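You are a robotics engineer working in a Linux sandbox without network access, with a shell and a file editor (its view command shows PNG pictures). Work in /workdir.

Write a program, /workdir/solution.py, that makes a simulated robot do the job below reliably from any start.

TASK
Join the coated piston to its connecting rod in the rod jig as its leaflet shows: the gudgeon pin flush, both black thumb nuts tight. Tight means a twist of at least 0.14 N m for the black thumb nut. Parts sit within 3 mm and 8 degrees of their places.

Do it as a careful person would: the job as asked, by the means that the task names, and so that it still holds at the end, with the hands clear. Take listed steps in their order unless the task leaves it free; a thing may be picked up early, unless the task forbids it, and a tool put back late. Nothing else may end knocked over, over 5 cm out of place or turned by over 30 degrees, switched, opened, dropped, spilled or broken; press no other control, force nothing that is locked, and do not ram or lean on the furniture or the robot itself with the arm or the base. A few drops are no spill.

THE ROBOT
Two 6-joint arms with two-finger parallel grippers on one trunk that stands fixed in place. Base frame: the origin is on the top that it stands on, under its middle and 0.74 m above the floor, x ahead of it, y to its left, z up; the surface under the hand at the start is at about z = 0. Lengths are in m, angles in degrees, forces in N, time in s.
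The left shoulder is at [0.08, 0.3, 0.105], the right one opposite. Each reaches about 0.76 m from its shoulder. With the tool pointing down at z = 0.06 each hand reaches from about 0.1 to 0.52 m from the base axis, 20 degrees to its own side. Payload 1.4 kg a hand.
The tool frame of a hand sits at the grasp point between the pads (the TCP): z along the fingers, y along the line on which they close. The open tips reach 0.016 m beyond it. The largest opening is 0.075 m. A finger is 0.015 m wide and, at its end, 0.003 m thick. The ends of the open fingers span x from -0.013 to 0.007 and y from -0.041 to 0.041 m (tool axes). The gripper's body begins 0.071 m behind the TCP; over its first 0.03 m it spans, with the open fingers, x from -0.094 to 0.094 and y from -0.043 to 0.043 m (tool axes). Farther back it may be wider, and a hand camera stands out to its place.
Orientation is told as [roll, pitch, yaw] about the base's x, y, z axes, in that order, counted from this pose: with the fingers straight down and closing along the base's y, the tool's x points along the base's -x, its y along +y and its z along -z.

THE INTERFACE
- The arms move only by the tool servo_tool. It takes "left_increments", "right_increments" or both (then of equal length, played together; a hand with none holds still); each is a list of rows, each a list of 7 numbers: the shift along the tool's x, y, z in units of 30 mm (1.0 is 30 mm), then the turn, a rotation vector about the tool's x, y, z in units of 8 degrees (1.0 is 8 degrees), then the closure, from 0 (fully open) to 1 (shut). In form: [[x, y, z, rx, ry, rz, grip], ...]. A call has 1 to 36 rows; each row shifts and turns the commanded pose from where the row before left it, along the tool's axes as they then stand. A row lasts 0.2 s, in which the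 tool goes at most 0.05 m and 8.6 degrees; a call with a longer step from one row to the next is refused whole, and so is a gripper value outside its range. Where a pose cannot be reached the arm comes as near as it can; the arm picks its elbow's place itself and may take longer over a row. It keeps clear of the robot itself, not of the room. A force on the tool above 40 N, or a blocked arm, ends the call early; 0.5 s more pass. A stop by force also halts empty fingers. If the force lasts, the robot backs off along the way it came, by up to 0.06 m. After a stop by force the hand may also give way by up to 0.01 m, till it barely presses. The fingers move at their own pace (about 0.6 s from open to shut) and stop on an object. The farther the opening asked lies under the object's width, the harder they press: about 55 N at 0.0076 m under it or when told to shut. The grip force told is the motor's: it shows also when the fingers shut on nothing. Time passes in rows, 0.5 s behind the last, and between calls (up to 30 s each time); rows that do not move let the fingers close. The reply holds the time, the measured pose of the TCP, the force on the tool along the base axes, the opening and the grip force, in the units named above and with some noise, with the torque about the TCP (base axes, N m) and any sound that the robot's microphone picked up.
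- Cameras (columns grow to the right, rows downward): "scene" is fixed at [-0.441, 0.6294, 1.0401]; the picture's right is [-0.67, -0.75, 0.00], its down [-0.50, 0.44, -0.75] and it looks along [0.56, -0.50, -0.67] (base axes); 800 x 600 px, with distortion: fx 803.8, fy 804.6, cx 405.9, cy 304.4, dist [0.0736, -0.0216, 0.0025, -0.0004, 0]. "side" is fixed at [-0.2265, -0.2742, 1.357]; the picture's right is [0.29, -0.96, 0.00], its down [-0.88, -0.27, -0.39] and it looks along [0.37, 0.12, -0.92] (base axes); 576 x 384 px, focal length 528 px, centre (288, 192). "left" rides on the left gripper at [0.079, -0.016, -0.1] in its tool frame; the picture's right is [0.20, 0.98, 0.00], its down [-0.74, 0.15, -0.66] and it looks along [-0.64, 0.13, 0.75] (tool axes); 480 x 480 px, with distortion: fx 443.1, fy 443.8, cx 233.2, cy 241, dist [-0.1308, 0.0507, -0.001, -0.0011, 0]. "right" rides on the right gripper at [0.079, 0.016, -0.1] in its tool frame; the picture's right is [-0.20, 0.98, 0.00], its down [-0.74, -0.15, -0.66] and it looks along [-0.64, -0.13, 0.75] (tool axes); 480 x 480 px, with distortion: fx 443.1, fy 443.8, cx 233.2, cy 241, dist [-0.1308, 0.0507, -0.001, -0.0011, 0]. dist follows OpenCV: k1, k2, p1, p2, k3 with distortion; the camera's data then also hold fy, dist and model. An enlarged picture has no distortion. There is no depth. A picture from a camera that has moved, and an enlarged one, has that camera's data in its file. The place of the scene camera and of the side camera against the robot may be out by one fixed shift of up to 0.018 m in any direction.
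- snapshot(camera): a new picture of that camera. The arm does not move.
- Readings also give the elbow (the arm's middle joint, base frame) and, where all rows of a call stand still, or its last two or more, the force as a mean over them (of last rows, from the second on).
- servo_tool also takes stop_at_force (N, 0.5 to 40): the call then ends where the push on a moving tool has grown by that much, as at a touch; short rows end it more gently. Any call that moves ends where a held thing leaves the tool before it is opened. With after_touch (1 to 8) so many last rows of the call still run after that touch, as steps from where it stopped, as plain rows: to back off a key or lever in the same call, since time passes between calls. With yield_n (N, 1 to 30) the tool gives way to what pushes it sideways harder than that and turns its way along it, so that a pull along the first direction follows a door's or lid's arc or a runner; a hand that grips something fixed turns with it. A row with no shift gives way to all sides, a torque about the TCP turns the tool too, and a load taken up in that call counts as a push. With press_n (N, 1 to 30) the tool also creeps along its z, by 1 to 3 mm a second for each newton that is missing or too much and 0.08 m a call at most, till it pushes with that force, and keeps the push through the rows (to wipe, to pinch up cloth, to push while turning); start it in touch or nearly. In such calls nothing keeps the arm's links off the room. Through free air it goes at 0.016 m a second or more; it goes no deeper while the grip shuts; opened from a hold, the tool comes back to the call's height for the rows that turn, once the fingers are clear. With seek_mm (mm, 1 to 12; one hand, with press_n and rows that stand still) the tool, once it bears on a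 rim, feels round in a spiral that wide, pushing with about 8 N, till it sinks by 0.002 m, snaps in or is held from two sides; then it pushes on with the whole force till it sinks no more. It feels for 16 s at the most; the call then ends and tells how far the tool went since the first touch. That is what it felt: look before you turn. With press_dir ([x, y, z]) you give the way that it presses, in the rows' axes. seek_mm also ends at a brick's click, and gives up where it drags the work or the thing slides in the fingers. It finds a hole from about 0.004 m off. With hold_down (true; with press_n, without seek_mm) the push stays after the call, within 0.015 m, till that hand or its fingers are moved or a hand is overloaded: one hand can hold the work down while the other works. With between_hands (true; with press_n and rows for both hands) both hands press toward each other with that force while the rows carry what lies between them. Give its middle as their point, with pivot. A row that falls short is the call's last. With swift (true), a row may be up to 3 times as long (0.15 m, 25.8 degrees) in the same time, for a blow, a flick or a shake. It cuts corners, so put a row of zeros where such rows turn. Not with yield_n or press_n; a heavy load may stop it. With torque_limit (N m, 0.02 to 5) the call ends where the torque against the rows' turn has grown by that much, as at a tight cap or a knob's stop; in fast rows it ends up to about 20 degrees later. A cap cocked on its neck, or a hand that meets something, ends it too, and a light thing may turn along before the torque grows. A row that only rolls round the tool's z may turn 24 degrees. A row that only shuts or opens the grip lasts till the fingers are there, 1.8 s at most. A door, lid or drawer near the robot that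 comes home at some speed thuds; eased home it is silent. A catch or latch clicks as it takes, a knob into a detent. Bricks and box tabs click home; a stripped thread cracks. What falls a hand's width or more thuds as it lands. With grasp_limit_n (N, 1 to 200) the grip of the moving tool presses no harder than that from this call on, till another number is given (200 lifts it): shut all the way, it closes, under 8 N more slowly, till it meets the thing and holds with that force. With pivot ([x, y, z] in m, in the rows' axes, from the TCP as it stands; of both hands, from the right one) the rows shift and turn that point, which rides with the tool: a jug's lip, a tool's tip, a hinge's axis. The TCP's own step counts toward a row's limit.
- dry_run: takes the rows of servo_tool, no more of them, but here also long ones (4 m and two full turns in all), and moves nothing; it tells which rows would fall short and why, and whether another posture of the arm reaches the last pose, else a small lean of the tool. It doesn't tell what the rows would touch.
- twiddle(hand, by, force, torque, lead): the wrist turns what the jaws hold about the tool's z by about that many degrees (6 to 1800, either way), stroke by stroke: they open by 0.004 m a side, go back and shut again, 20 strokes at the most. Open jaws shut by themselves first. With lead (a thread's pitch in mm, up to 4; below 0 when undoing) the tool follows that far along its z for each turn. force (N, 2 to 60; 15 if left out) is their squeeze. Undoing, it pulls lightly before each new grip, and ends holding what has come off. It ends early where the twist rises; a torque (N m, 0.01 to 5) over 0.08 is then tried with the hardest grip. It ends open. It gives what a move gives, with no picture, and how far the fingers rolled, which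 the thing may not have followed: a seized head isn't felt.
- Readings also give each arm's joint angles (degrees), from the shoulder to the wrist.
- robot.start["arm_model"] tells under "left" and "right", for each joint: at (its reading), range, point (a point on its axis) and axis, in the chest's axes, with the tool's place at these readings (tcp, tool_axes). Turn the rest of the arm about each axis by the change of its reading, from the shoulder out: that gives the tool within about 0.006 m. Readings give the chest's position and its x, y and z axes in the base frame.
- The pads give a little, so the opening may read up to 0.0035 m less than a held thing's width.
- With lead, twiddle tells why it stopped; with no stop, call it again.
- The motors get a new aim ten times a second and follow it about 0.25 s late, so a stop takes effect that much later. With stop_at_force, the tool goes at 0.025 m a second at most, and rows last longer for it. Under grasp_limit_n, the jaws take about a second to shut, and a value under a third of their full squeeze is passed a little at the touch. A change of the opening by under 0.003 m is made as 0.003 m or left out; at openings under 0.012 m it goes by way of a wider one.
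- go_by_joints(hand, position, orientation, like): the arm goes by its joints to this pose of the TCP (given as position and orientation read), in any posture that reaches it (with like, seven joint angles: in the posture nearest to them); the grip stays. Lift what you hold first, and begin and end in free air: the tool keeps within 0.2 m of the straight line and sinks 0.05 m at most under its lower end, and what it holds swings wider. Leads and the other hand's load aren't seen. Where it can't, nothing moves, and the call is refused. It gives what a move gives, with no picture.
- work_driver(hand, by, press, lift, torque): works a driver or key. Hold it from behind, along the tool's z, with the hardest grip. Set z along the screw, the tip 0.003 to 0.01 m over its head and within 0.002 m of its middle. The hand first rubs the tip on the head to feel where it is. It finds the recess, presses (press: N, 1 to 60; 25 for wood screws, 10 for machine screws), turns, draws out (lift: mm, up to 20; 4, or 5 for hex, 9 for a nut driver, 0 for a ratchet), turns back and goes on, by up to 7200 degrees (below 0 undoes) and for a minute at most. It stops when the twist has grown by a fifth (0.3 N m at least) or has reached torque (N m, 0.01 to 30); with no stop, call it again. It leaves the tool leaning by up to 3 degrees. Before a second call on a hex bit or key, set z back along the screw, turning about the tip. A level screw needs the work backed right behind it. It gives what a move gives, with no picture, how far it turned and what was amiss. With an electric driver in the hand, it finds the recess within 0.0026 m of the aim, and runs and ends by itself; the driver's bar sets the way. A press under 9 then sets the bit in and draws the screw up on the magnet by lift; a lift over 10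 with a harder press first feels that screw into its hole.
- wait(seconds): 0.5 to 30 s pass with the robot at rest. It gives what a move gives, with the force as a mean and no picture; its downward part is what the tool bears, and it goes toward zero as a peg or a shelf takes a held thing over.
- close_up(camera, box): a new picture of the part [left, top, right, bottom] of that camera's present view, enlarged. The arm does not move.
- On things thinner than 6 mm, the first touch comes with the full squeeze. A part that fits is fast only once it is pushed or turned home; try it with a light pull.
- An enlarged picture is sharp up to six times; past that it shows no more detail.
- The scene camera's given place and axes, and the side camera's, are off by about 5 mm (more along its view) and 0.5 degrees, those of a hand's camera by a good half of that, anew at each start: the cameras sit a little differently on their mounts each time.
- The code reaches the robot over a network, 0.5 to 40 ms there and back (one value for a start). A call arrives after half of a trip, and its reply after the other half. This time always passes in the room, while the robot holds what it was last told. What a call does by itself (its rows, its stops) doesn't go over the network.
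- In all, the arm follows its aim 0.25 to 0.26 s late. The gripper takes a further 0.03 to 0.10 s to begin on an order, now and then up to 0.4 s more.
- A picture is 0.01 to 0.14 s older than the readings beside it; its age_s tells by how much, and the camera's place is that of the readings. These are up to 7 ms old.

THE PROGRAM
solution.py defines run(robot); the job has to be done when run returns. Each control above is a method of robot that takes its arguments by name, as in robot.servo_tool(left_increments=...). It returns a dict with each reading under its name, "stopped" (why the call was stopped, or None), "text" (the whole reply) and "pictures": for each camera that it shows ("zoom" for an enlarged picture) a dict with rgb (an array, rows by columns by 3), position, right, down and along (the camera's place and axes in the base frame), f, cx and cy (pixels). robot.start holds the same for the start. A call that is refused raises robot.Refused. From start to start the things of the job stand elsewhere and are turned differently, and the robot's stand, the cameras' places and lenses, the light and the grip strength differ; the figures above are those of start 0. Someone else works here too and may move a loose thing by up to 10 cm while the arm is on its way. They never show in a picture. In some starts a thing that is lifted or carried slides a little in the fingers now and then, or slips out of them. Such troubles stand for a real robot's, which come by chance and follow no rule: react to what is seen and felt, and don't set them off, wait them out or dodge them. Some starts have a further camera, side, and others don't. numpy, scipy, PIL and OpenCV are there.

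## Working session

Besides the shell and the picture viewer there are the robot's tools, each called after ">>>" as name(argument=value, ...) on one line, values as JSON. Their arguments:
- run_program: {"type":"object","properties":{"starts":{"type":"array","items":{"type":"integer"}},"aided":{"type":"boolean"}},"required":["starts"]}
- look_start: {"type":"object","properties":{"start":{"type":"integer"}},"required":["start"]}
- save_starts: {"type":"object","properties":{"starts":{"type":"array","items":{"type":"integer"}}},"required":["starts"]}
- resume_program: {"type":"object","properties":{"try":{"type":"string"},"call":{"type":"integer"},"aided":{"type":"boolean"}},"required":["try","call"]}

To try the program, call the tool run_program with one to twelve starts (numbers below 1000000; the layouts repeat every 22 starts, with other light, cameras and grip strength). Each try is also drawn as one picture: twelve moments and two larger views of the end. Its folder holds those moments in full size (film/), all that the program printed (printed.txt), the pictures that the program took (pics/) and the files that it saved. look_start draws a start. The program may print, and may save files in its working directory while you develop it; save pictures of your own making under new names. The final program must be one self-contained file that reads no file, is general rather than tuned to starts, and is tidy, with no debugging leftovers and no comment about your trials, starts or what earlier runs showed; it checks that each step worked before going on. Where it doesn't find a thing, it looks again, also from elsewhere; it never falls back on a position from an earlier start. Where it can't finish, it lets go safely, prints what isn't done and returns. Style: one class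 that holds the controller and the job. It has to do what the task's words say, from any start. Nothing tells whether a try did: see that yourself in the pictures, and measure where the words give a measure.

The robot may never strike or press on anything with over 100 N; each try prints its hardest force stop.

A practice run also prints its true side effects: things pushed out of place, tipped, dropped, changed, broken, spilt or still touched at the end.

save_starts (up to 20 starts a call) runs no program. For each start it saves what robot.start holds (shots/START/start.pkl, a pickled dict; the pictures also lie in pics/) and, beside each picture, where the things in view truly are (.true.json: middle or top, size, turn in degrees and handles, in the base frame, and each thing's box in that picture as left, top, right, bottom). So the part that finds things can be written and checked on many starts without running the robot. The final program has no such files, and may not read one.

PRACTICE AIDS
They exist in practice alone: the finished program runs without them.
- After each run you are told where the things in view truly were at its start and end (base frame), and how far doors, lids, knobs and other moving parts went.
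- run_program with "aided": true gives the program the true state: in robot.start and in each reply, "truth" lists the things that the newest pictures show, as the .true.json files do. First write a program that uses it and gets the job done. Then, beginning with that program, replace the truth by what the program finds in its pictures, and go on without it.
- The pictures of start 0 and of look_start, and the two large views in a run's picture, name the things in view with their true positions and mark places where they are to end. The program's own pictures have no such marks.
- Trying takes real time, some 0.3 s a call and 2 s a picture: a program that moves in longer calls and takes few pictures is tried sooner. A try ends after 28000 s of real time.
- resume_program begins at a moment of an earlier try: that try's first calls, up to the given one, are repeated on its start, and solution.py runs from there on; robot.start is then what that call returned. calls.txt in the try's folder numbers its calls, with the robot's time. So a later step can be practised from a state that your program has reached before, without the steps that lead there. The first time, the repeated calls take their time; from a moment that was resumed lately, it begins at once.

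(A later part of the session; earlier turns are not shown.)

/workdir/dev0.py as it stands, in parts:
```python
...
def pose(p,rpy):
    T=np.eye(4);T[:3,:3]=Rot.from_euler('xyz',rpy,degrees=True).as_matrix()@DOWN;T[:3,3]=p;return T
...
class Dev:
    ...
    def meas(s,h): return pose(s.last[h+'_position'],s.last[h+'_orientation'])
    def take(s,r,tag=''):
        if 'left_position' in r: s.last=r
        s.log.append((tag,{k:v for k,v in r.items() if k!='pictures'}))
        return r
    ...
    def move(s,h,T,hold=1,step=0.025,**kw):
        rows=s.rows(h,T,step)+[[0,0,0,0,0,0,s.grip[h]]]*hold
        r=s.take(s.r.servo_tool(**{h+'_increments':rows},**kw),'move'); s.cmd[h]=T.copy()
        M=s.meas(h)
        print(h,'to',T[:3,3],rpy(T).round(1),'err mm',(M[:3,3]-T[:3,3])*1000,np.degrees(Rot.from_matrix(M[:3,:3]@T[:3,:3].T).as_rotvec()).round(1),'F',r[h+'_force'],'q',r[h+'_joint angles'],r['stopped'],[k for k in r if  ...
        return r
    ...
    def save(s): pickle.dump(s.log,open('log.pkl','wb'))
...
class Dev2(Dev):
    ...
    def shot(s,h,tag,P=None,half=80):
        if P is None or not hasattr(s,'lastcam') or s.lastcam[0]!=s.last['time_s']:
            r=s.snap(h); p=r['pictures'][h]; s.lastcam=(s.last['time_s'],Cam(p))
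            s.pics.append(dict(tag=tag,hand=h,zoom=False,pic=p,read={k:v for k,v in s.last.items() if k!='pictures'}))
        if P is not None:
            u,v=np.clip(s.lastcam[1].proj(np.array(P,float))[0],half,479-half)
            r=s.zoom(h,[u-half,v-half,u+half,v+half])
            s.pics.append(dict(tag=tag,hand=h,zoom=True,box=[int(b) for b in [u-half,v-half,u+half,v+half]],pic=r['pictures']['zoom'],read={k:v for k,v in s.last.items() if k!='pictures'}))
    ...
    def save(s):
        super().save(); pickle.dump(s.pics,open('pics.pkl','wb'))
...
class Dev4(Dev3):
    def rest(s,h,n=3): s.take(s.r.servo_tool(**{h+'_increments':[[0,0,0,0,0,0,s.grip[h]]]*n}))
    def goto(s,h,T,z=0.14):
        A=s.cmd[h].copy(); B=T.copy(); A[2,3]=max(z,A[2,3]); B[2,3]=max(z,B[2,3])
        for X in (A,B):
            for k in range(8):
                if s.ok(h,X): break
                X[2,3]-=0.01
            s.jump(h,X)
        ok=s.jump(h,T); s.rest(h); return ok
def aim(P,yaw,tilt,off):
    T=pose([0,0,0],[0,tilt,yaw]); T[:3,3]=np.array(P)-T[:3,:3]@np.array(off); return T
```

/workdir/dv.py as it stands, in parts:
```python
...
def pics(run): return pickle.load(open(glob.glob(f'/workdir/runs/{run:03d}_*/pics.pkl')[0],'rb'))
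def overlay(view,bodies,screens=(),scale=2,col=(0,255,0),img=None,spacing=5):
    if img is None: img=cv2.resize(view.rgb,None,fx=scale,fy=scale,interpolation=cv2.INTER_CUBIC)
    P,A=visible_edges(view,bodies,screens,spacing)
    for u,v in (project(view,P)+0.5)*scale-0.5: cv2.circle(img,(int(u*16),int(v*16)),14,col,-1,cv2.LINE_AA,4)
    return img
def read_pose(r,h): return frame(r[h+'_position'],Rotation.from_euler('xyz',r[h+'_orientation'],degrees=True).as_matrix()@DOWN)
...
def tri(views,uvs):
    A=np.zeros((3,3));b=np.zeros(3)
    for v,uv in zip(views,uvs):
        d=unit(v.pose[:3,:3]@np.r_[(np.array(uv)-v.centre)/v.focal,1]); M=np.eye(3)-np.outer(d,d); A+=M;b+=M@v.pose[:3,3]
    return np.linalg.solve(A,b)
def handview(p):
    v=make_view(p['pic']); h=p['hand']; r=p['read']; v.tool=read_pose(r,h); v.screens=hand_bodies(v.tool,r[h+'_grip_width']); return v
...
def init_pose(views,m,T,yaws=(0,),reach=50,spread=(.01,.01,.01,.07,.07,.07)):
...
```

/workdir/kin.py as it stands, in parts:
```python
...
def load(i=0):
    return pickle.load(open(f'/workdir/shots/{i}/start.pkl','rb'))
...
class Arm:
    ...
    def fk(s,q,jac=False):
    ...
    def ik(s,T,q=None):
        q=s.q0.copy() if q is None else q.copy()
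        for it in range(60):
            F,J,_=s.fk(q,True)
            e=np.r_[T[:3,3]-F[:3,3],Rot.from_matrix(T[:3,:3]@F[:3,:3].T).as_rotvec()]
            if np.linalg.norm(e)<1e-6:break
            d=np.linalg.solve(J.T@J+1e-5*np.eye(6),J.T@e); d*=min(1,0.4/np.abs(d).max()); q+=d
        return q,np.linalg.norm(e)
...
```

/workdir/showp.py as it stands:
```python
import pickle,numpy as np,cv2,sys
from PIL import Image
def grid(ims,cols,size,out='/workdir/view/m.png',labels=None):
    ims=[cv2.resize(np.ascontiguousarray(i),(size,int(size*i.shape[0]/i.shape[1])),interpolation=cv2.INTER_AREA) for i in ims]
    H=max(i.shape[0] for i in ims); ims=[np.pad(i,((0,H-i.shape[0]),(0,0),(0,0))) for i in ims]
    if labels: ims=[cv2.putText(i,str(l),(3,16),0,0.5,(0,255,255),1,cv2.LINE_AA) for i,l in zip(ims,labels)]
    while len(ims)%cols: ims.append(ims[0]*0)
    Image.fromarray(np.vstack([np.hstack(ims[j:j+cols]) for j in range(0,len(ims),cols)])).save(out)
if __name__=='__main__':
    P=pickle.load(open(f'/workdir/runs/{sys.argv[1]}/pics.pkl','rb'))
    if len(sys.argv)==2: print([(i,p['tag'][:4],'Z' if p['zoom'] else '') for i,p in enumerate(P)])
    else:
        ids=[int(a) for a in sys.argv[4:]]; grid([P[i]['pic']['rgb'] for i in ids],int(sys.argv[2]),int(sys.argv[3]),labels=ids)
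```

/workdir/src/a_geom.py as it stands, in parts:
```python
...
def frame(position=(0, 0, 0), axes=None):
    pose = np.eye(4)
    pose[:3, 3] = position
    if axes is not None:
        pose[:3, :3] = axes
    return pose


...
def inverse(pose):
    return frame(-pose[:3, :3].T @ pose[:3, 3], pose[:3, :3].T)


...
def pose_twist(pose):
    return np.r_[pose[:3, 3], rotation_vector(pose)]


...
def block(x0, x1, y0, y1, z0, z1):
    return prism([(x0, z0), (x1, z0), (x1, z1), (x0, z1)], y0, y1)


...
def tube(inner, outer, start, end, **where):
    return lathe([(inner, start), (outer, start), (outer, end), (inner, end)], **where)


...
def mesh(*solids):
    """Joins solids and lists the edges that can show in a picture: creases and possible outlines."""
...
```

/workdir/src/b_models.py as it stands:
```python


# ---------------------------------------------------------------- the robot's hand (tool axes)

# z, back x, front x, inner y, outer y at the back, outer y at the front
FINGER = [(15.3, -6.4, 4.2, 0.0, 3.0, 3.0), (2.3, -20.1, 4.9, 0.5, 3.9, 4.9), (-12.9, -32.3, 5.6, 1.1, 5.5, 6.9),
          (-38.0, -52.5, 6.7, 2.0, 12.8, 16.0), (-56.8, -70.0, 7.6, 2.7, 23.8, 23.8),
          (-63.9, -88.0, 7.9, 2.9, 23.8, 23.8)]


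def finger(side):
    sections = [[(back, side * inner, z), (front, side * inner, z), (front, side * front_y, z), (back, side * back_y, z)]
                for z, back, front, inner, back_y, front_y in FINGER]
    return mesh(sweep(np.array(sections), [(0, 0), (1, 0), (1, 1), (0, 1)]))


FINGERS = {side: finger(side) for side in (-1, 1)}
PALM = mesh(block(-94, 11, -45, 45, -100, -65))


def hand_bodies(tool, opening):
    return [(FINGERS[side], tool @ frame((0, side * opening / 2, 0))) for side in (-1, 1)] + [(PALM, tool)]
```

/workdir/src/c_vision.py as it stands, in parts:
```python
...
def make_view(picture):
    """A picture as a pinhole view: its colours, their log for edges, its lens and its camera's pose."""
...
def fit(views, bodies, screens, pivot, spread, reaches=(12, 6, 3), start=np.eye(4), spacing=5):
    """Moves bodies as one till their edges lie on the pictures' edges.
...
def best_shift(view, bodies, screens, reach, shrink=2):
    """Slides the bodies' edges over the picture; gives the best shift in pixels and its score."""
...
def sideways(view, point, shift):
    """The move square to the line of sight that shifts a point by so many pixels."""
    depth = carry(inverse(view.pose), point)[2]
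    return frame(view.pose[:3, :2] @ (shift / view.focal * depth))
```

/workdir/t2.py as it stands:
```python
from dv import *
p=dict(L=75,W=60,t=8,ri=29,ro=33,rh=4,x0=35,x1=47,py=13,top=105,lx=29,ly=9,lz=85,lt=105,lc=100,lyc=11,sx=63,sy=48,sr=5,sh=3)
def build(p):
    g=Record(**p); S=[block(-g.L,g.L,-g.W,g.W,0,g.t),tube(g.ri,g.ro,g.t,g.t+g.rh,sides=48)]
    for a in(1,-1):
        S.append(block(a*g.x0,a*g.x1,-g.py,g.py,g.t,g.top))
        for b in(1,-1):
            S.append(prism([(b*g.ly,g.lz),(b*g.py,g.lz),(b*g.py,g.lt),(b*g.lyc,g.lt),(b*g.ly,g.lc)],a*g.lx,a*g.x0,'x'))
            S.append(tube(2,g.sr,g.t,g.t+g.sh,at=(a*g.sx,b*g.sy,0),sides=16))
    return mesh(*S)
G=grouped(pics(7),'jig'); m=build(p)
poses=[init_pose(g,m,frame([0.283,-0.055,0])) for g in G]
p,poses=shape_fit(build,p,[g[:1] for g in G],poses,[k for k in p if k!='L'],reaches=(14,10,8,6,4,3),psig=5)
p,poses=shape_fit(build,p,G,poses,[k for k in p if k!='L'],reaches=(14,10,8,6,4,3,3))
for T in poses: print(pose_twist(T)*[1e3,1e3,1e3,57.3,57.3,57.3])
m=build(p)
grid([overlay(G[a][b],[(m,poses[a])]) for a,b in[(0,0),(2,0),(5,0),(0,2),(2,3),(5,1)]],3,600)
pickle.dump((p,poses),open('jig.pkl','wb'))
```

View /workdir/view/m.png

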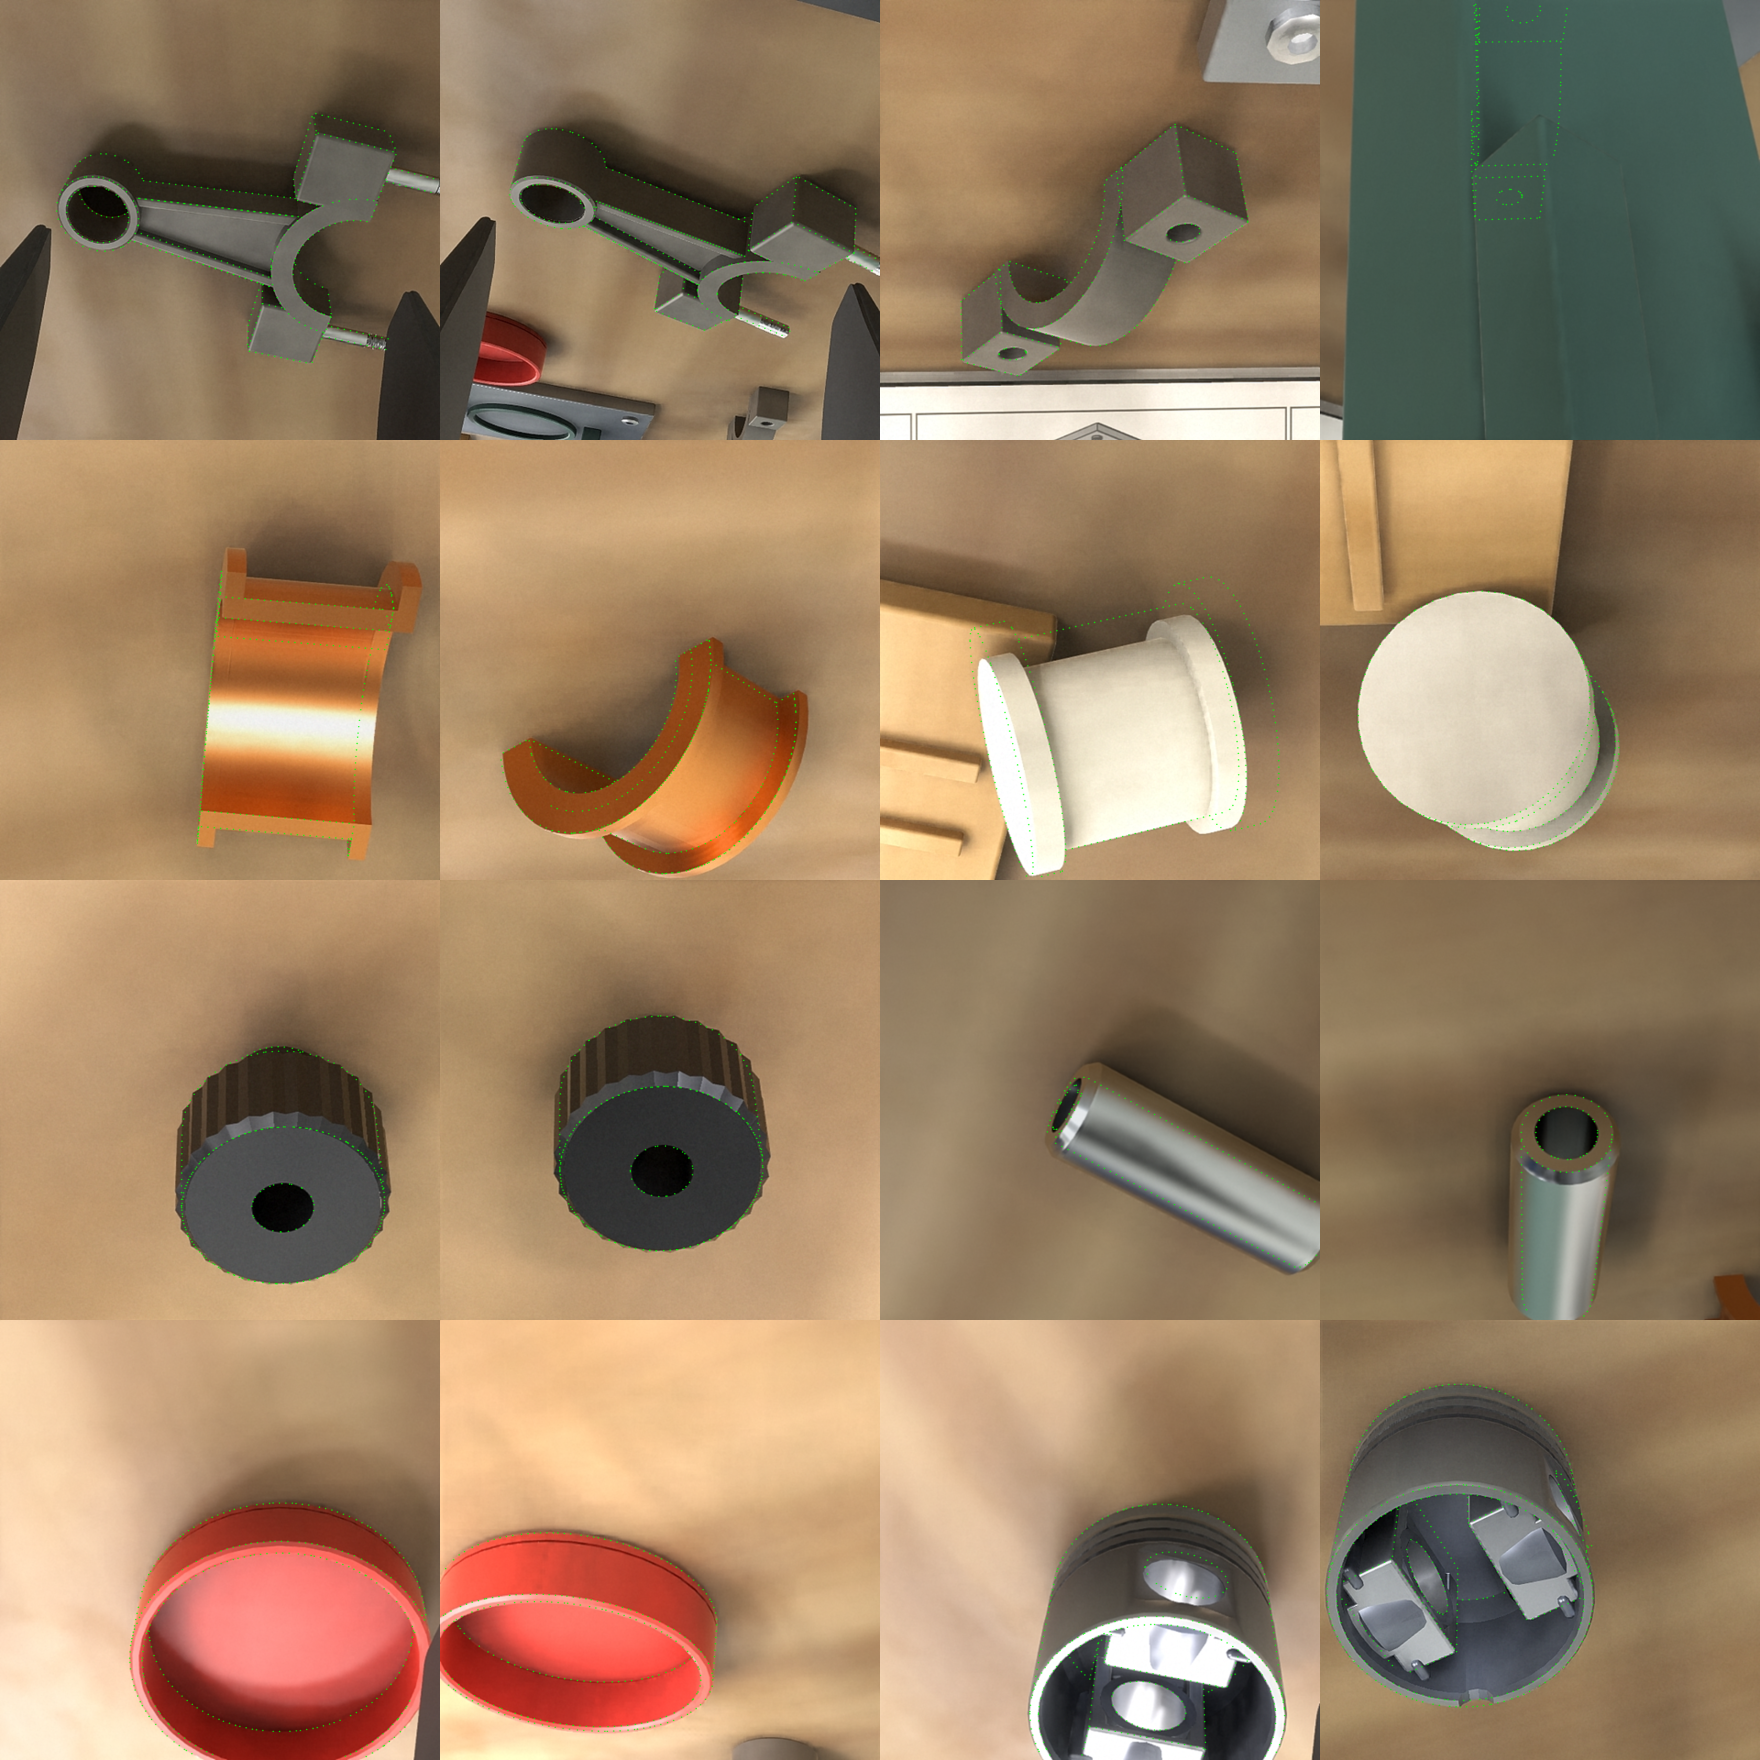

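```bash
cd /workdir
cat > solution.py <<'EOF'
exec(open('/workdir/dev0.py').read())
def run(robot):
    import io,contextlib
    with contextlib.redirect_stdout(io.StringIO()): work(robot)
def work(robot):
    d=Dev4(robot); h='right'   # start 7
    J=np.array([0.295,-0.045,0.0]); a=d.arm[h]; rec=[]
    T=aim(J+[0,0,0.05],80,0,[-0.01,0,0.095]); d.goto(h,T,0.15)
    q0,_=a.ik(T)
    wave=np.r_[np.arange(0,15),np.arange(15,-15,-1),np.arange(-15,15),np.arange(15,0,-1)]*0.1
    for k,w in enumerate(wave):
        qc=q0+np.radians(w)*np.array([1,1,-1,1,1,1]); X=a.fk(qc)
        r=d.move(h,X,hold=0); qm,_=a.ik(d.meas(h),qc); rec.append((k,r['time_s'],qc,qm,r[h+'_force'],r[h+'_joint angles']))
        if k%2==0: d.shot(h,'jig')
    for k in range(6):
        d.rest(h,5); qm,_=a.ik(d.meas(h),qc); rec.append((k,d.last['time_s'],qc,qm,d.last[h+'_force'],d.last[h+'_joint angles']))
    pickle.dump(rec,open('rec.pkl','wb')); d.save()
EOF
```

```text
(no output)
```

>>> run_program(starts=[7])

```text
start 7: the program ran to its end; ended at 78 s after 145 calls; force stops 0; side effects: none; picture: runs/008_start7/film.png
truly, at the start (base frame, m): 
truly, at the end (base frame, m):
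```

```bash
cd /workdir; cat > plot.py <<'EOF'
import numpy as np,cv2
def plot(series,size=(420,300),title=''):
    im=np.full((size[1],size[0],3),255,np.uint8); X=np.concatenate([s[0] for s in series]);Y=np.concatenate([s[1] for s in series])
    x0,x1,y0,y1=X.min(),X.max()+1e-9,Y.min(),Y.max()+1e-9
    for (x,y),c in zip(series,[(200,0,0),(0,140,0),(0,0,220),(200,120,0),(150,0,150),(0,150,150)]):
        p=np.c_[20+(np.array(x)-x0)/(x1-x0)*(size[0]-30),size[1]-20-(np.array(y)-y0)/(y1-y0)*(size[1]-45)].astype(np.int32)
        cv2.polylines(im,[p],False,c,1,cv2.LINE_AA)
        for q in p: cv2.circle(im,tuple(q),1,c,-1)
    cv2.putText(im,'%s x[%.2f,%.2f] y[%.2f,%.2f]'%(title,x0,x1,y0,y1),(4,14),0,0.45,(0,0,0),1,cv2.LINE_AA); return im
EOF
cat > t4.py <<'EOF'
from dv import *
from plot import plot
from kin import Arm,load
rec=pickle.load(open(glob.glob('runs/008*/rec.pkl')[0],'rb'))
qc=np.degrees([r[2] for r in rec]);qm=np.degrees([r[3] for r in rec]); print([r[1] for r in rec[:5]]); print(qm[-7:]-qc[-7:]); print([r[4] for r in rec[::6]])
ims=[plot([(qc[:,j]-qc[0,j],qm[:,j]-qc[:,j])],title='j%d err'%(j+1)) for j in range(6)]
src=open('t2.py').read().split('G=grouped')[0]; exec(src); p,poses=pickle.load(open('jig.pkl','rb')); m=build(p); T=poses[2]
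P=pics(8); D=[];Q=[]
for k,pp in enumerate(P):
    v=handview(pp)
    if k==0: T=init_pose([v],m,T)
    f=fit([v],[(m,T)],[],T@frame([0,0,.05]),np.array([.01]*3+[.05]*3),(8,4,3),spacing=3); T=f.move@T
    D.append(T); Q.append(qm[2*k])
D=np.array([pose_twist(inverse(D[0]@frame([0,0,.1]))@T@frame([0,0,.1])) for T in D])*[1e3,1e3,1e3,57.3,57.3,57.3]; Q=np.array(Q)
ims+=[plot([(Q[:,0]-Q[0,0],D[:,j])],title='drift %d'%j) for j in range(6)]
grid(ims,3,420)
EOF
python3 t4.py
```

```text
[4.7, 5.4, 6.1, 6.8, 7.5]
[[ 0.383  0.355 -0.419  0.342  0.454  0.583]
 [ 0.373  0.335 -0.39   0.333  0.455  0.573]
 [ 0.352  0.327 -0.356  0.306  0.455  0.552]
 [ 0.363  0.398 -0.439  0.406  0.503  0.564]
 [ 0.354  0.374 -0.382  0.372  0.503  0.554]
 [ 0.344  0.354 -0.353  0.364  0.504  0.545]
 [ 0.334  0.33  -0.296  0.33   0.504  0.535]]
[[-0.8, 0.7, -2.4], [-1.6, -0.7, -2.4], [-1.2, -3.9, -3.4], [-1.5, -2.9, -2.2], [1.6, 2.9, 0.2], [1.7, 4.2, 1.4], [5.2, 6.6, 2.8], [2.4, 3.9, 0.4], [3.8, 5.7, 1.9], [0.3, -1.0, -2.5], [-3.5, -4.4, -3.8], [-1.4, -3.8, -2.6], [-3.8, -6.4, -4.9], [-2.6, -4.4, -2.9], [-1.1, -1.0, -0.8], [2.2, 4.5, 3.7]]Traceback (most recent call last):
  File "/workdir/t4.py", line 12, in <module>
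    f=fit([v],[(m,T)],[],T@frame([0,0,.05]),np.array([.01]*3+[.05]*3),(8,4,3),spacing=3); T=f.move@T
  File "/workdir/src/c_vision.py", line 147, in fit
    twist = pose_twist(inverse(pivot) @ start @ pivot)
  File "/workdir/src/a_geom.py", line 50, in pose_twist
    return np.r_[pose[:3, 3], rotation_vector(pose)]
                              ~~~~~~~~~~~~~~~^^^^^^
  File "/workdir/src/a_geom.py", line 22, in rotation_vector
    return Rotation.from_matrix(matrix[:3, :3]).as_rotvec()
           ~~~~~~~~~~~~~~~~~~~~^^^^^^^^^^^^^^^^
  File "scipy/spatial/transform/_rotation.pyx", line 1143, in scipy.spatial.transform._rotation.Rotation.from_matrix
ValueError: Non-positive determinant (left-handed or null coordinate frame) in rotation matrix 0: [[ 1.133e+18 -1.202e+18  2.284e+17]
 [-1.202e+18  1.275e+18 -2.423e+17]
 [ 2.284e+17 -2.423e+17  4.604e+16]].
```

View /workdir/view/m.png

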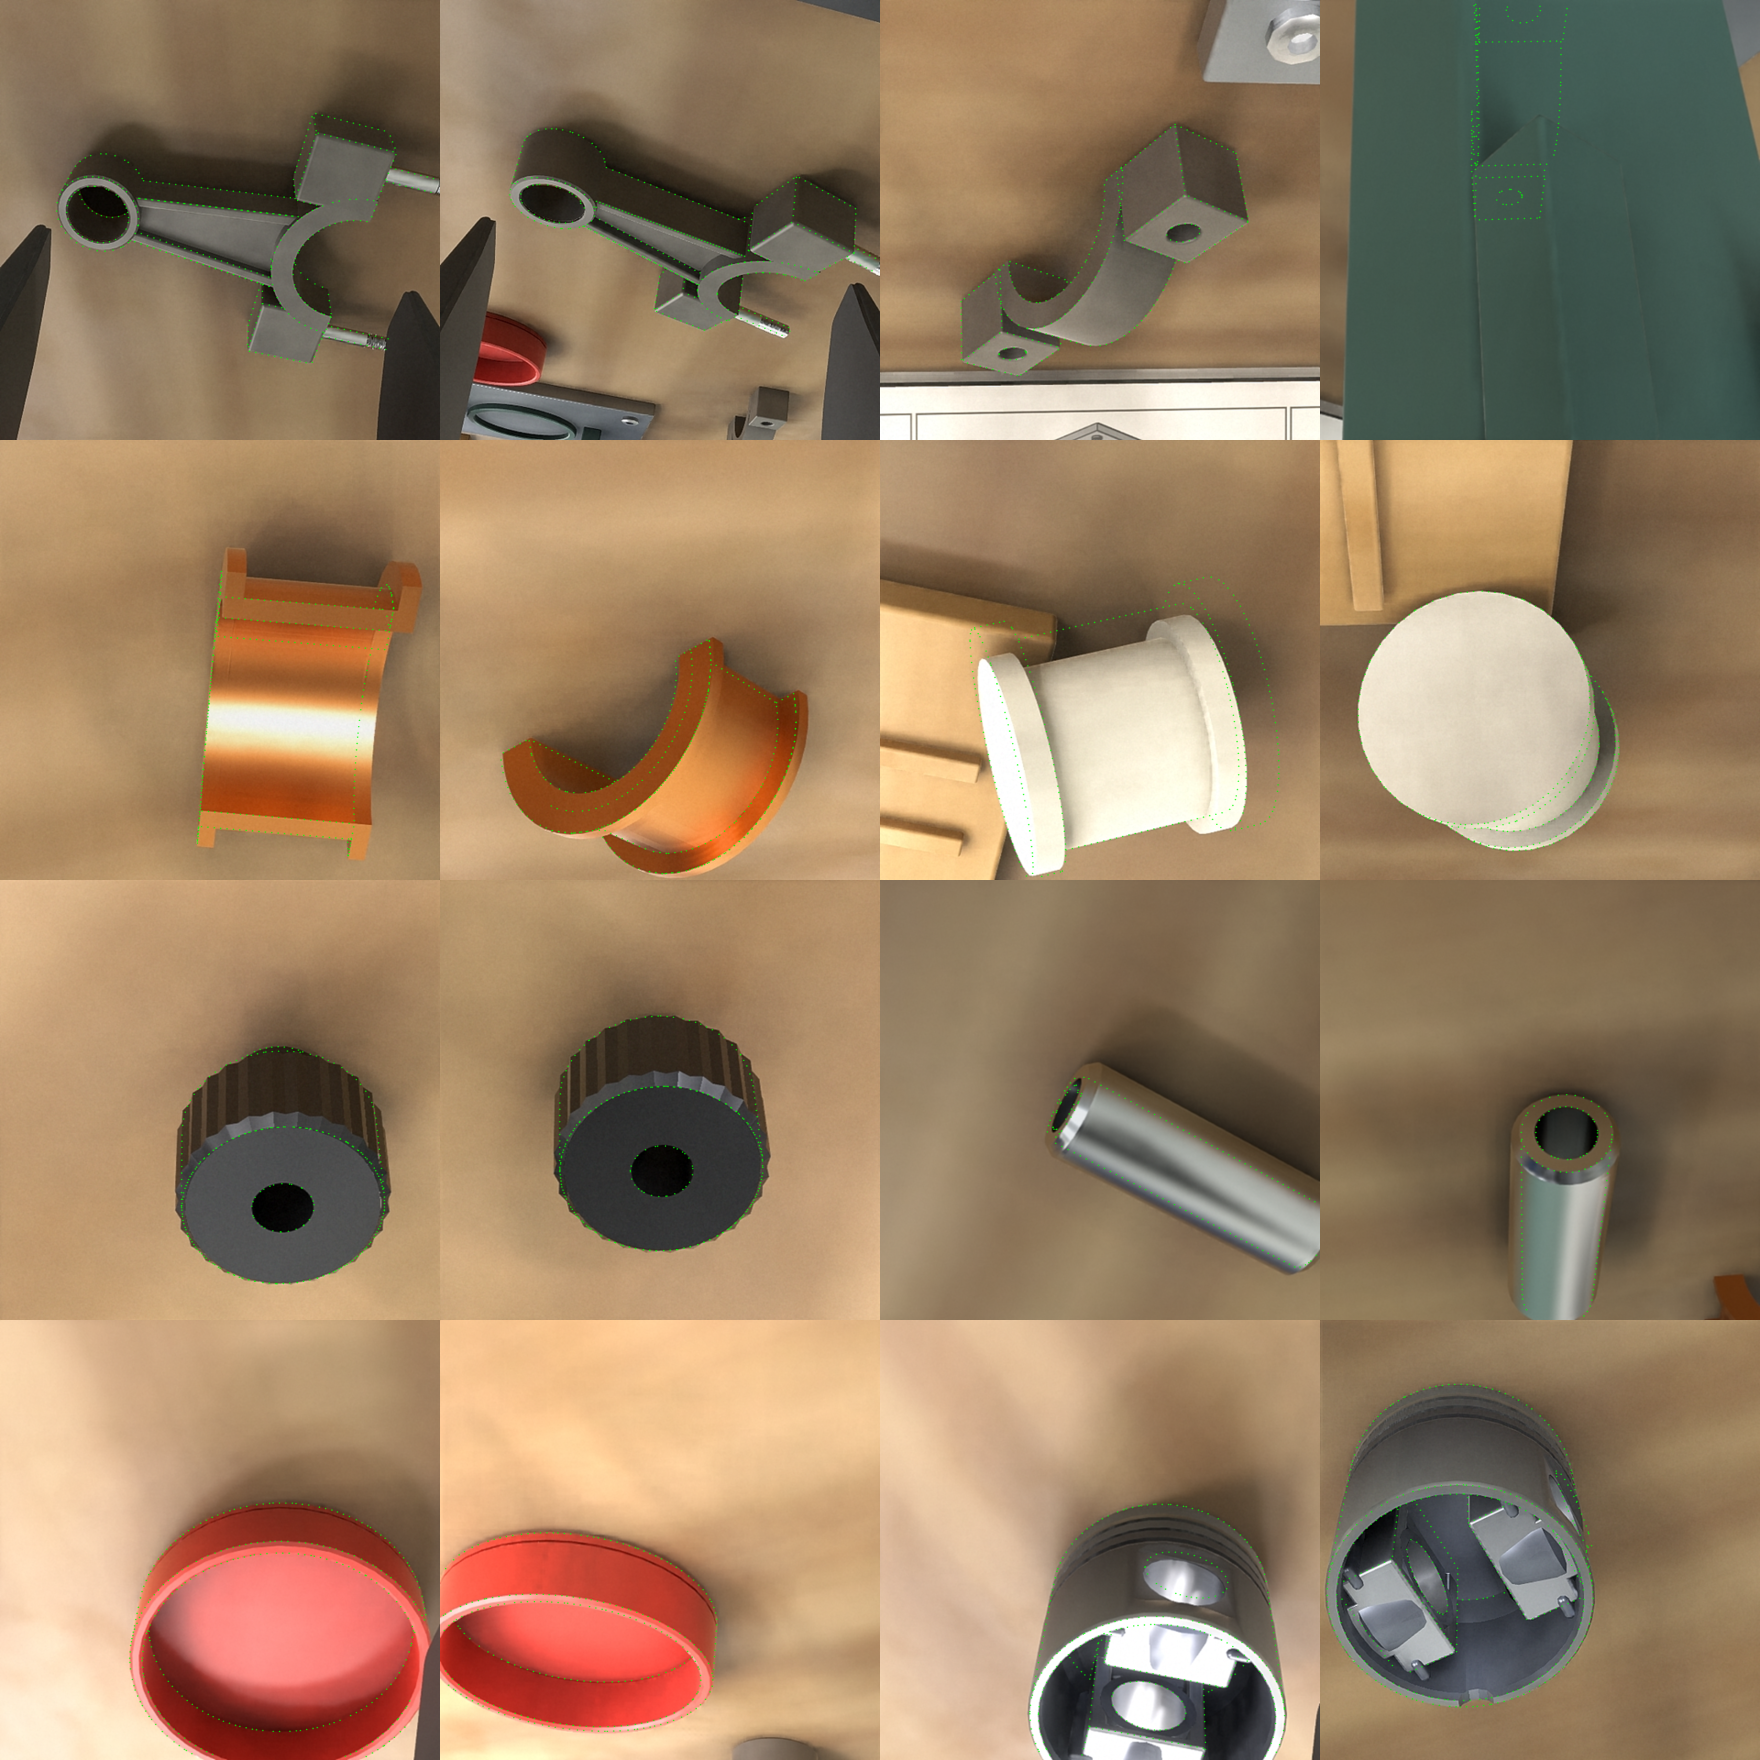

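```bash
cd /workdir; python3 - <<'EOF'
s=open('src/a_geom.py').read()
s=s.replace("    return frame(-pose[:3, :3].T @ pose[:3, 3], pose[:3, :3].T)","    return np.linalg.inv(pose)")
open('src/a_geom.py','w').write(s)
EOF
echo "import os; os.path.exists('/workdir/view/m.png') and __name__=='dv' and os.getcwd()=='/workdir' and os.remove('/workdir/view/m.png')" >> dv.py
sed -i 's/; print(\[r\[1\].*$//' t4.py; python3 t4.py
```

```text
(no output)
```

View /workdir/view/m.png

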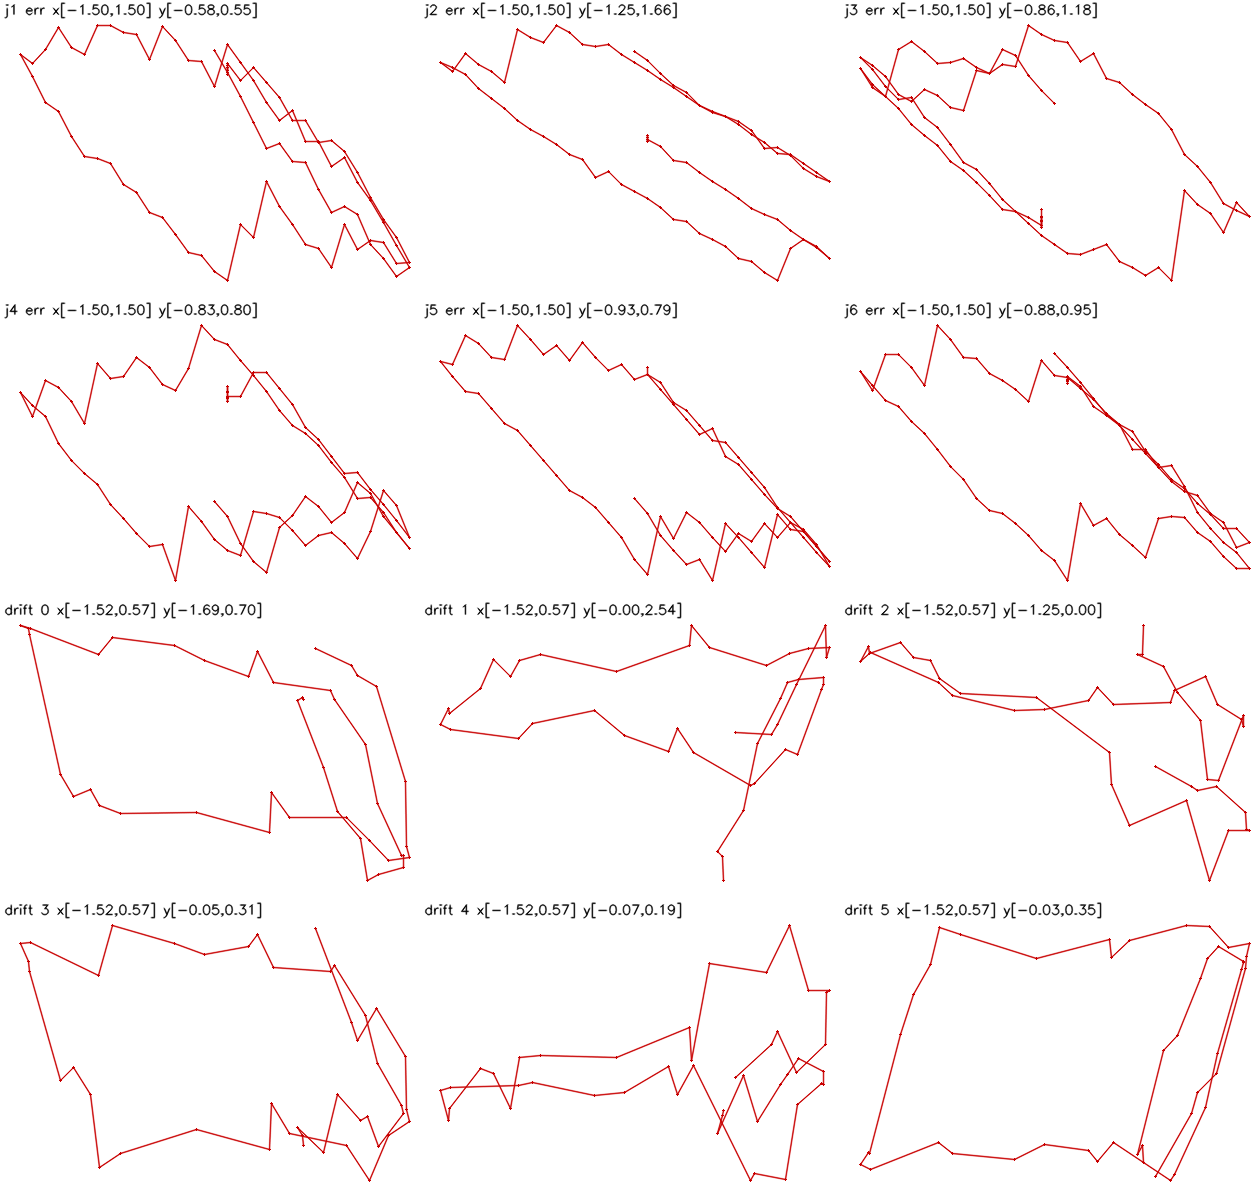

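```bash
cd /workdir
cat > solution.py <<'EOF'
exec(open('/workdir/dev0.py').read())
def run(robot):
    import io,contextlib
    with contextlib.redirect_stdout(io.StringIO()): work(robot)
def work(robot):
    d=Dev4(robot); h='right'   # start 7
    J=np.array([0.295,-0.045,0.0]); a=d.arm[h]; rec=[]; rng=np.random.default_rng(1)
    T=aim(J+[0,0,0.05],80,0,[-0.01,0,0.095]); d.goto(h,T,0.15)
    q0,_=a.ik(T); sg=np.array([1,1,-1,1,1,1]); band=np.array([.55,1.3,.9,.8,.8,.8])
    def play(qs,tag,pic=True):
        rows=[]
        for q in qs:
            X=a.fk(q0+np.radians(q)); rows+=d.rows(h,X,0.049,8); d.cmd[h]=X
        r=d.take(robot.servo_tool(right_increments=rows)); qm,_=a.ik(d.meas(h),q0)
        if pic: d.shot(h,'jig')
        rec.append(dict(tag=tag,qs=np.array(qs),qm=np.degrees(qm-q0),pic=len(d.pics)-1 if pic else None,F=r['right_force'],M=r['right_moment']))
    for n in (1,4):
        for k in range(10):
            t=rng.uniform(-.4,.4,6); back=t-sg*(band+.6); end=t+sg*band*.7
            play([back,back]+[back+(end-back)*(i+1)/n for i in range(n)],'re%d'%n)
    for s in (1,-1):
        for amp in (0.8,1.0,1.1,1.2,1.3,1.4,1.5,1.6,1.8,2.0,1.4,1.4):
            c=rec[-1]['qm']; play([c+s*sg*band*amp,c],'pulse%.1f'%(s*amp))
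    c=rec[-1]['qm']
    for k in range(6):
        t=c+rng.uniform(-.5,.5,6); play([t+band*amp*(-1)**i for i,amp in enumerate([2.2,2,1.8,1.6,1.5,1.4,1.3,1.2,1.1,1,.9,.8,.6,0])],'dither')
    pickle.dump(rec,open('rec.pkl','wb')); d.save()
EOF
cat > t4.py <<'EOF'
from dv import *
from plot import plot
from kin import Arm,load
rec=pickle.load(open(glob.glob('runs/009*/rec.pkl')[0],'rb'))
src=open('t2.py').read().split('G=grouped')[0]; exec(src); p,poses=pickle.load(open('jig.pkl','rb')); m=build(p); T=poses[2]
P=pics(9); a=Arm(load(7),'right'); prev=None; X=[]
np.set_printoptions(precision=2,floatmode='fixed',sign=' ')
for k,r in enumerate(rec):
    v=handview(P[r['pic']])
    if k==0: T=init_pose([v],m,T)
    T=fit([v],[(m,T)],[],T@frame([0,0,.05]),np.array([.01]*3+[.05]*3),(8,4,3),spacing=3).move@T
    if k==0: T0=T; C=inverse(v.tool)@v.pose; q0=a.ik(v.tool)[0]; qm0=r['qm']
    tool=T0@inverse(T)@v.pose@inverse(C); qt=np.degrees(a.ik(tool,q0)[0]-q0)+qm0; r['qt']=qt; r['xyz']=tool[:3,3]*1e3
    X.append(np.r_[r['qs'][-1]-r['qm'],r['qm']-qt])
    if r['tag'].startswith('pulse'): print(r['tag'],qt-prev,r['qm']-rec[k-1]['qm'])
    prev=qt
for tag in('re1','re4','dither'):
    for key in('qm','qt'):
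        E=np.array([r[key]-r['qs'][-1] for r in rec if r['tag']==tag]); J=a.fk(q0,True)[1]
        print(tag,key,E.mean(0),E.std(0),'mm',(np.radians(E)@J[:3].T).std(0)*1e3)
X=np.array(X)
def sc(j):
    o=np.argsort(X[:,j]); return plot([(X[o,j],X[o,6+j])],title='j%d read-true vs err'%(j+1))
grid([sc(j) for j in range(6)],3,420)
EOF
```

```text
(no output)
```

>>> run_program(starts=[7])

```text
start 7: the program ran to its end; ended at 83 s after 104 calls; force stops 0; side effects: none; picture: runs/009_start7/film.png
truly, at the start (base frame, m): 
truly, at the end (base frame, m):
```

```bash
cd /workdir; python3 t4.py
```

```text
pulse0.8 [ 0.12  0.07 -0.04  0.06  0.15  0.20] [ 0.06  0.02 -0.08  0.01  0.09  0.16]
pulse1.0 [ 0.00 -0.03  0.04 -0.03  0.00  0.02] [-0.01  0.02 -0.02  0.01 -0.00 -0.01]
pulse1.1 [ 0.02  0.03 -0.05  0.19  0.05 -0.01] [ 0.02 -0.03  0.04  0.08  0.05  0.02]
pulse1.2 [ 0.02  0.01 -0.01  0.08  0.00  0.10] [-0.02  0.05 -0.08  0.16 -0.04  0.08]
pulse1.3 [ 0.03  0.14 -0.12  0.22  0.03  0.24] [ 0.04  0.09 -0.09  0.23  0.01  0.14]
pulse1.4 [ 0.00  0.13 -0.20  0.36  0.03 -0.03] [ 0.01  0.12 -0.12  0.31  0.06  0.01]
pulse1.5 [ 0.21 -0.00  0.02  0.07  0.27  0.10] [ 0.14 -0.01  0.03  0.06  0.27  0.14]
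pulse1.6 [ 0.02  0.48 -0.39  0.43  0.12  0.14] [ 0.10  0.36 -0.20  0.25  0.10  0.21]
pulse1.8 [ 0.22  0.25 -0.03  0.17  0.31  0.40] [ 0.09  0.35 -0.23  0.40  0.28  0.30]
pulse2.0 [ 0.08  0.53 -0.33  0.35  0.18  0.22] [ 0.09  0.34 -0.05  0.15  0.23  0.29]
pulse1.4 [ 0.01 -0.01  0.02  0.03  0.02  0.01] [ 0.11  0.09 -0.06  0.15  0.09  0.01]
pulse1.4 [ 0.08  0.06 -0.04  0.10  0.18  0.07] [ 0.11 -0.02 -0.00  0.06  0.13  0.11]
pulse-0.8 [-0.00  0.02 -0.02  0.02 -0.00 -0.02] [-0.01 -0.02  0.03 -0.01  0.00 -0.01]
pulse-1.0 [ 0.00 -0.01  0.02 -0.01  0.01  0.02] [ 0.01 -0.01 -0.01  0.02 -0.00  0.01]
pulse-1.1 [ 0.00 -0.07  0.07 -0.09 -0.02  0.00] [-0.01  0.01  0.01 -0.02  0.00 -0.01]
pulse-1.2 [-0.00  0.02 -0.04  0.00 -0.02 -0.01] [ 0.01  0.02 -0.03  0.01 -0.00  0.01]
pulse-1.3 [ 0.02 -0.02  0.17 -0.21 -0.05  0.04] [-0.05  0.02  0.13 -0.20 -0.13 -0.06]
pulse-1.4 [-0.00  0.02 -0.03  0.02 -0.02 -0.04] [ 0.01  0.02 -0.00 -0.02 -0.00  0.01]
pulse-1.5 [-0.02  0.00  0.03 -0.08 -0.08 -0.19] [ 0.01 -0.03  0.04 -0.11 -0.04 -0.19]
pulse-1.6 [-0.00  0.02 -0.03 -0.02 -0.06 -0.17] [ 0.02 -0.00 -0.04 -0.05 -0.05 -0.08]
pulse-1.8 [ 0.02 -0.15  0.39 -0.33 -0.14 -0.09] [-0.07 -0.13  0.39 -0.26 -0.22 -0.17]
pulse-2.0 [-0.08 -0.05  0.22 -0.18 -0.23 -0.32] [ 0.01 -0.11  0.30 -0.23 -0.13 -0.29]
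pulse-1.4 [-0.01  0.00 -0.03 -0.02 -0.03 -0.14] [-0.03  0.02 -0.02 -0.08 -0.05 -0.13]
pulse-1.4 [ 0.01 -0.09  0.13 -0.15 -0.03  0.04] [-0.07 -0.06  0.09 -0.07 -0.13 -0.07]
re1 qm [-0.34 -1.13  1.09 -0.74 -0.63 -0.65] [ 0.09  0.18  0.28  0.19  0.08  0.13] mm [ 0.36  0.49  0.85]
re1 qt [-0.35 -1.15  1.19 -0.77 -0.69 -0.65] [ 0.09  0.18  0.28  0.18  0.08  0.11] mm [ 0.38  0.47  0.93]
re4 qm [-0.38 -1.08  0.89 -0.56 -0.75 -0.51] [ 0.13  0.13  0.18  0.12  0.13  0.15] mm [ 0.44  0.51  0.63]
re4 qt [-0.35 -1.10  0.96 -0.58 -0.76 -0.49] [ 0.14  0.16  0.19  0.12  0.12  0.15] mm [ 0.45  0.57  0.67]
dither qm [-0.02  0.23 -0.14  0.16 -0.00 -0.06] [ 0.06  0.16  0.14  0.06  0.04  0.07] mm [ 0.63  0.25  0.69]
dither qt [ 0.16  0.42 -0.28  0.23  0.03 -0.03] [ 0.06  0.17  0.16  0.08  0.05  0.07] mm [ 0.74  0.36  0.65]
```

```bash
cd /workdir
cat > t5.py <<'EOF'
from dv import *
from kin import Arm,load
L=[]
for s in range(20):
  for h in('left','right'):
    a=Arm(load(s),h); T,J,P=a.fk(np.radians([0,0,90,0,90,0]),True); L.append(np.r_[P[0,0],abs(P[0,1]),P[1,[0,2]],P[2,[0,2]],P[3,[0,2]],P[4,[0,2]],P[5,[0,2]],T[[0,2],3]])
np.set_printoptions(precision=2); print(np.mean(L,0)*1e3,np.std(L,0)*1e3)
print(load(0)['arm_model']['left']['range'])
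P=pics(7)
V=[make_view(P[i]['pic']) for i in (0,4)]
T=read_pose(P[0]['read'],'right'); C=inverse(pickle.load(open('finger.pkl','rb'))[1])@inverse(T)@V[0].pose
def t(side,a,b):
    for v,w in zip(V,(0.075,0.0231)): v.pose=frame([0,-side*w/2,0])@C
    return (tri(V,[(a[0]/2,a[1]/2+120),((b[0]-960)/2,b[1]/2+120)])*1000).round(1)
print('bar',t(-1,(462,660),(1726,628)),t(-1,(120,707),(1372,680)),t(-1,(410,643),(1680,612)))
def boxhand(side):
    return mesh(block(-94,12,-45,45,-95,-71),tube(0,29,-200,-95,at=(-44,0,0),sides=16),block(75,95,side*16-10,side*16+10,-117,-97))
ims=[]
for i in (66,68,70,72):
    v=make_view(P[i]['pic']); r=P[i]['read']; T=read_pose(r,'right'); b=hand_bodies(T,r['right_grip_width'])[:2]
    sh,sc=best_shift(v,b,[],70); M=sideways(v,T[:3,3],sh); b=[(s,M@p) for s,p in b]; f=fit([v],b,[],M@T,np.array([.01]*3+[.05]*3)); T=f.move@M@T
    v.rgb=np.clip(255*(v.rgb/255.)**0.6,0,255).astype(np.uint8)
    ims.append(overlay(v,hand_bodies(T,r['right_grip_width'])[:2]+[(boxhand(1),T)])[250:,100:])
grid(ims,2,700)
EOF
python3 t5.py
```

```text
[ 60.   300.    80.   105.    79.98 369.03 324.98 429.03 398.99 468.54 434.29 429.04 565.28 385.05] [0.   0.   0.   0.   0.03 0.03 0.04 0.03 0.05 0.05 0.05 0.06 0.05 0.07]
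[[-148.0, 173.0], [-88.0, 118.0], [0.0, 0.0], [2.0, 175.0], [-88.0, 88.0], [2.0, 178.0], [-118.0, 118.0]]
bar [  1.6  35.8 -65.2] [  5.5   6.4 -68.2] [  5.4  32.  -65.2]
```

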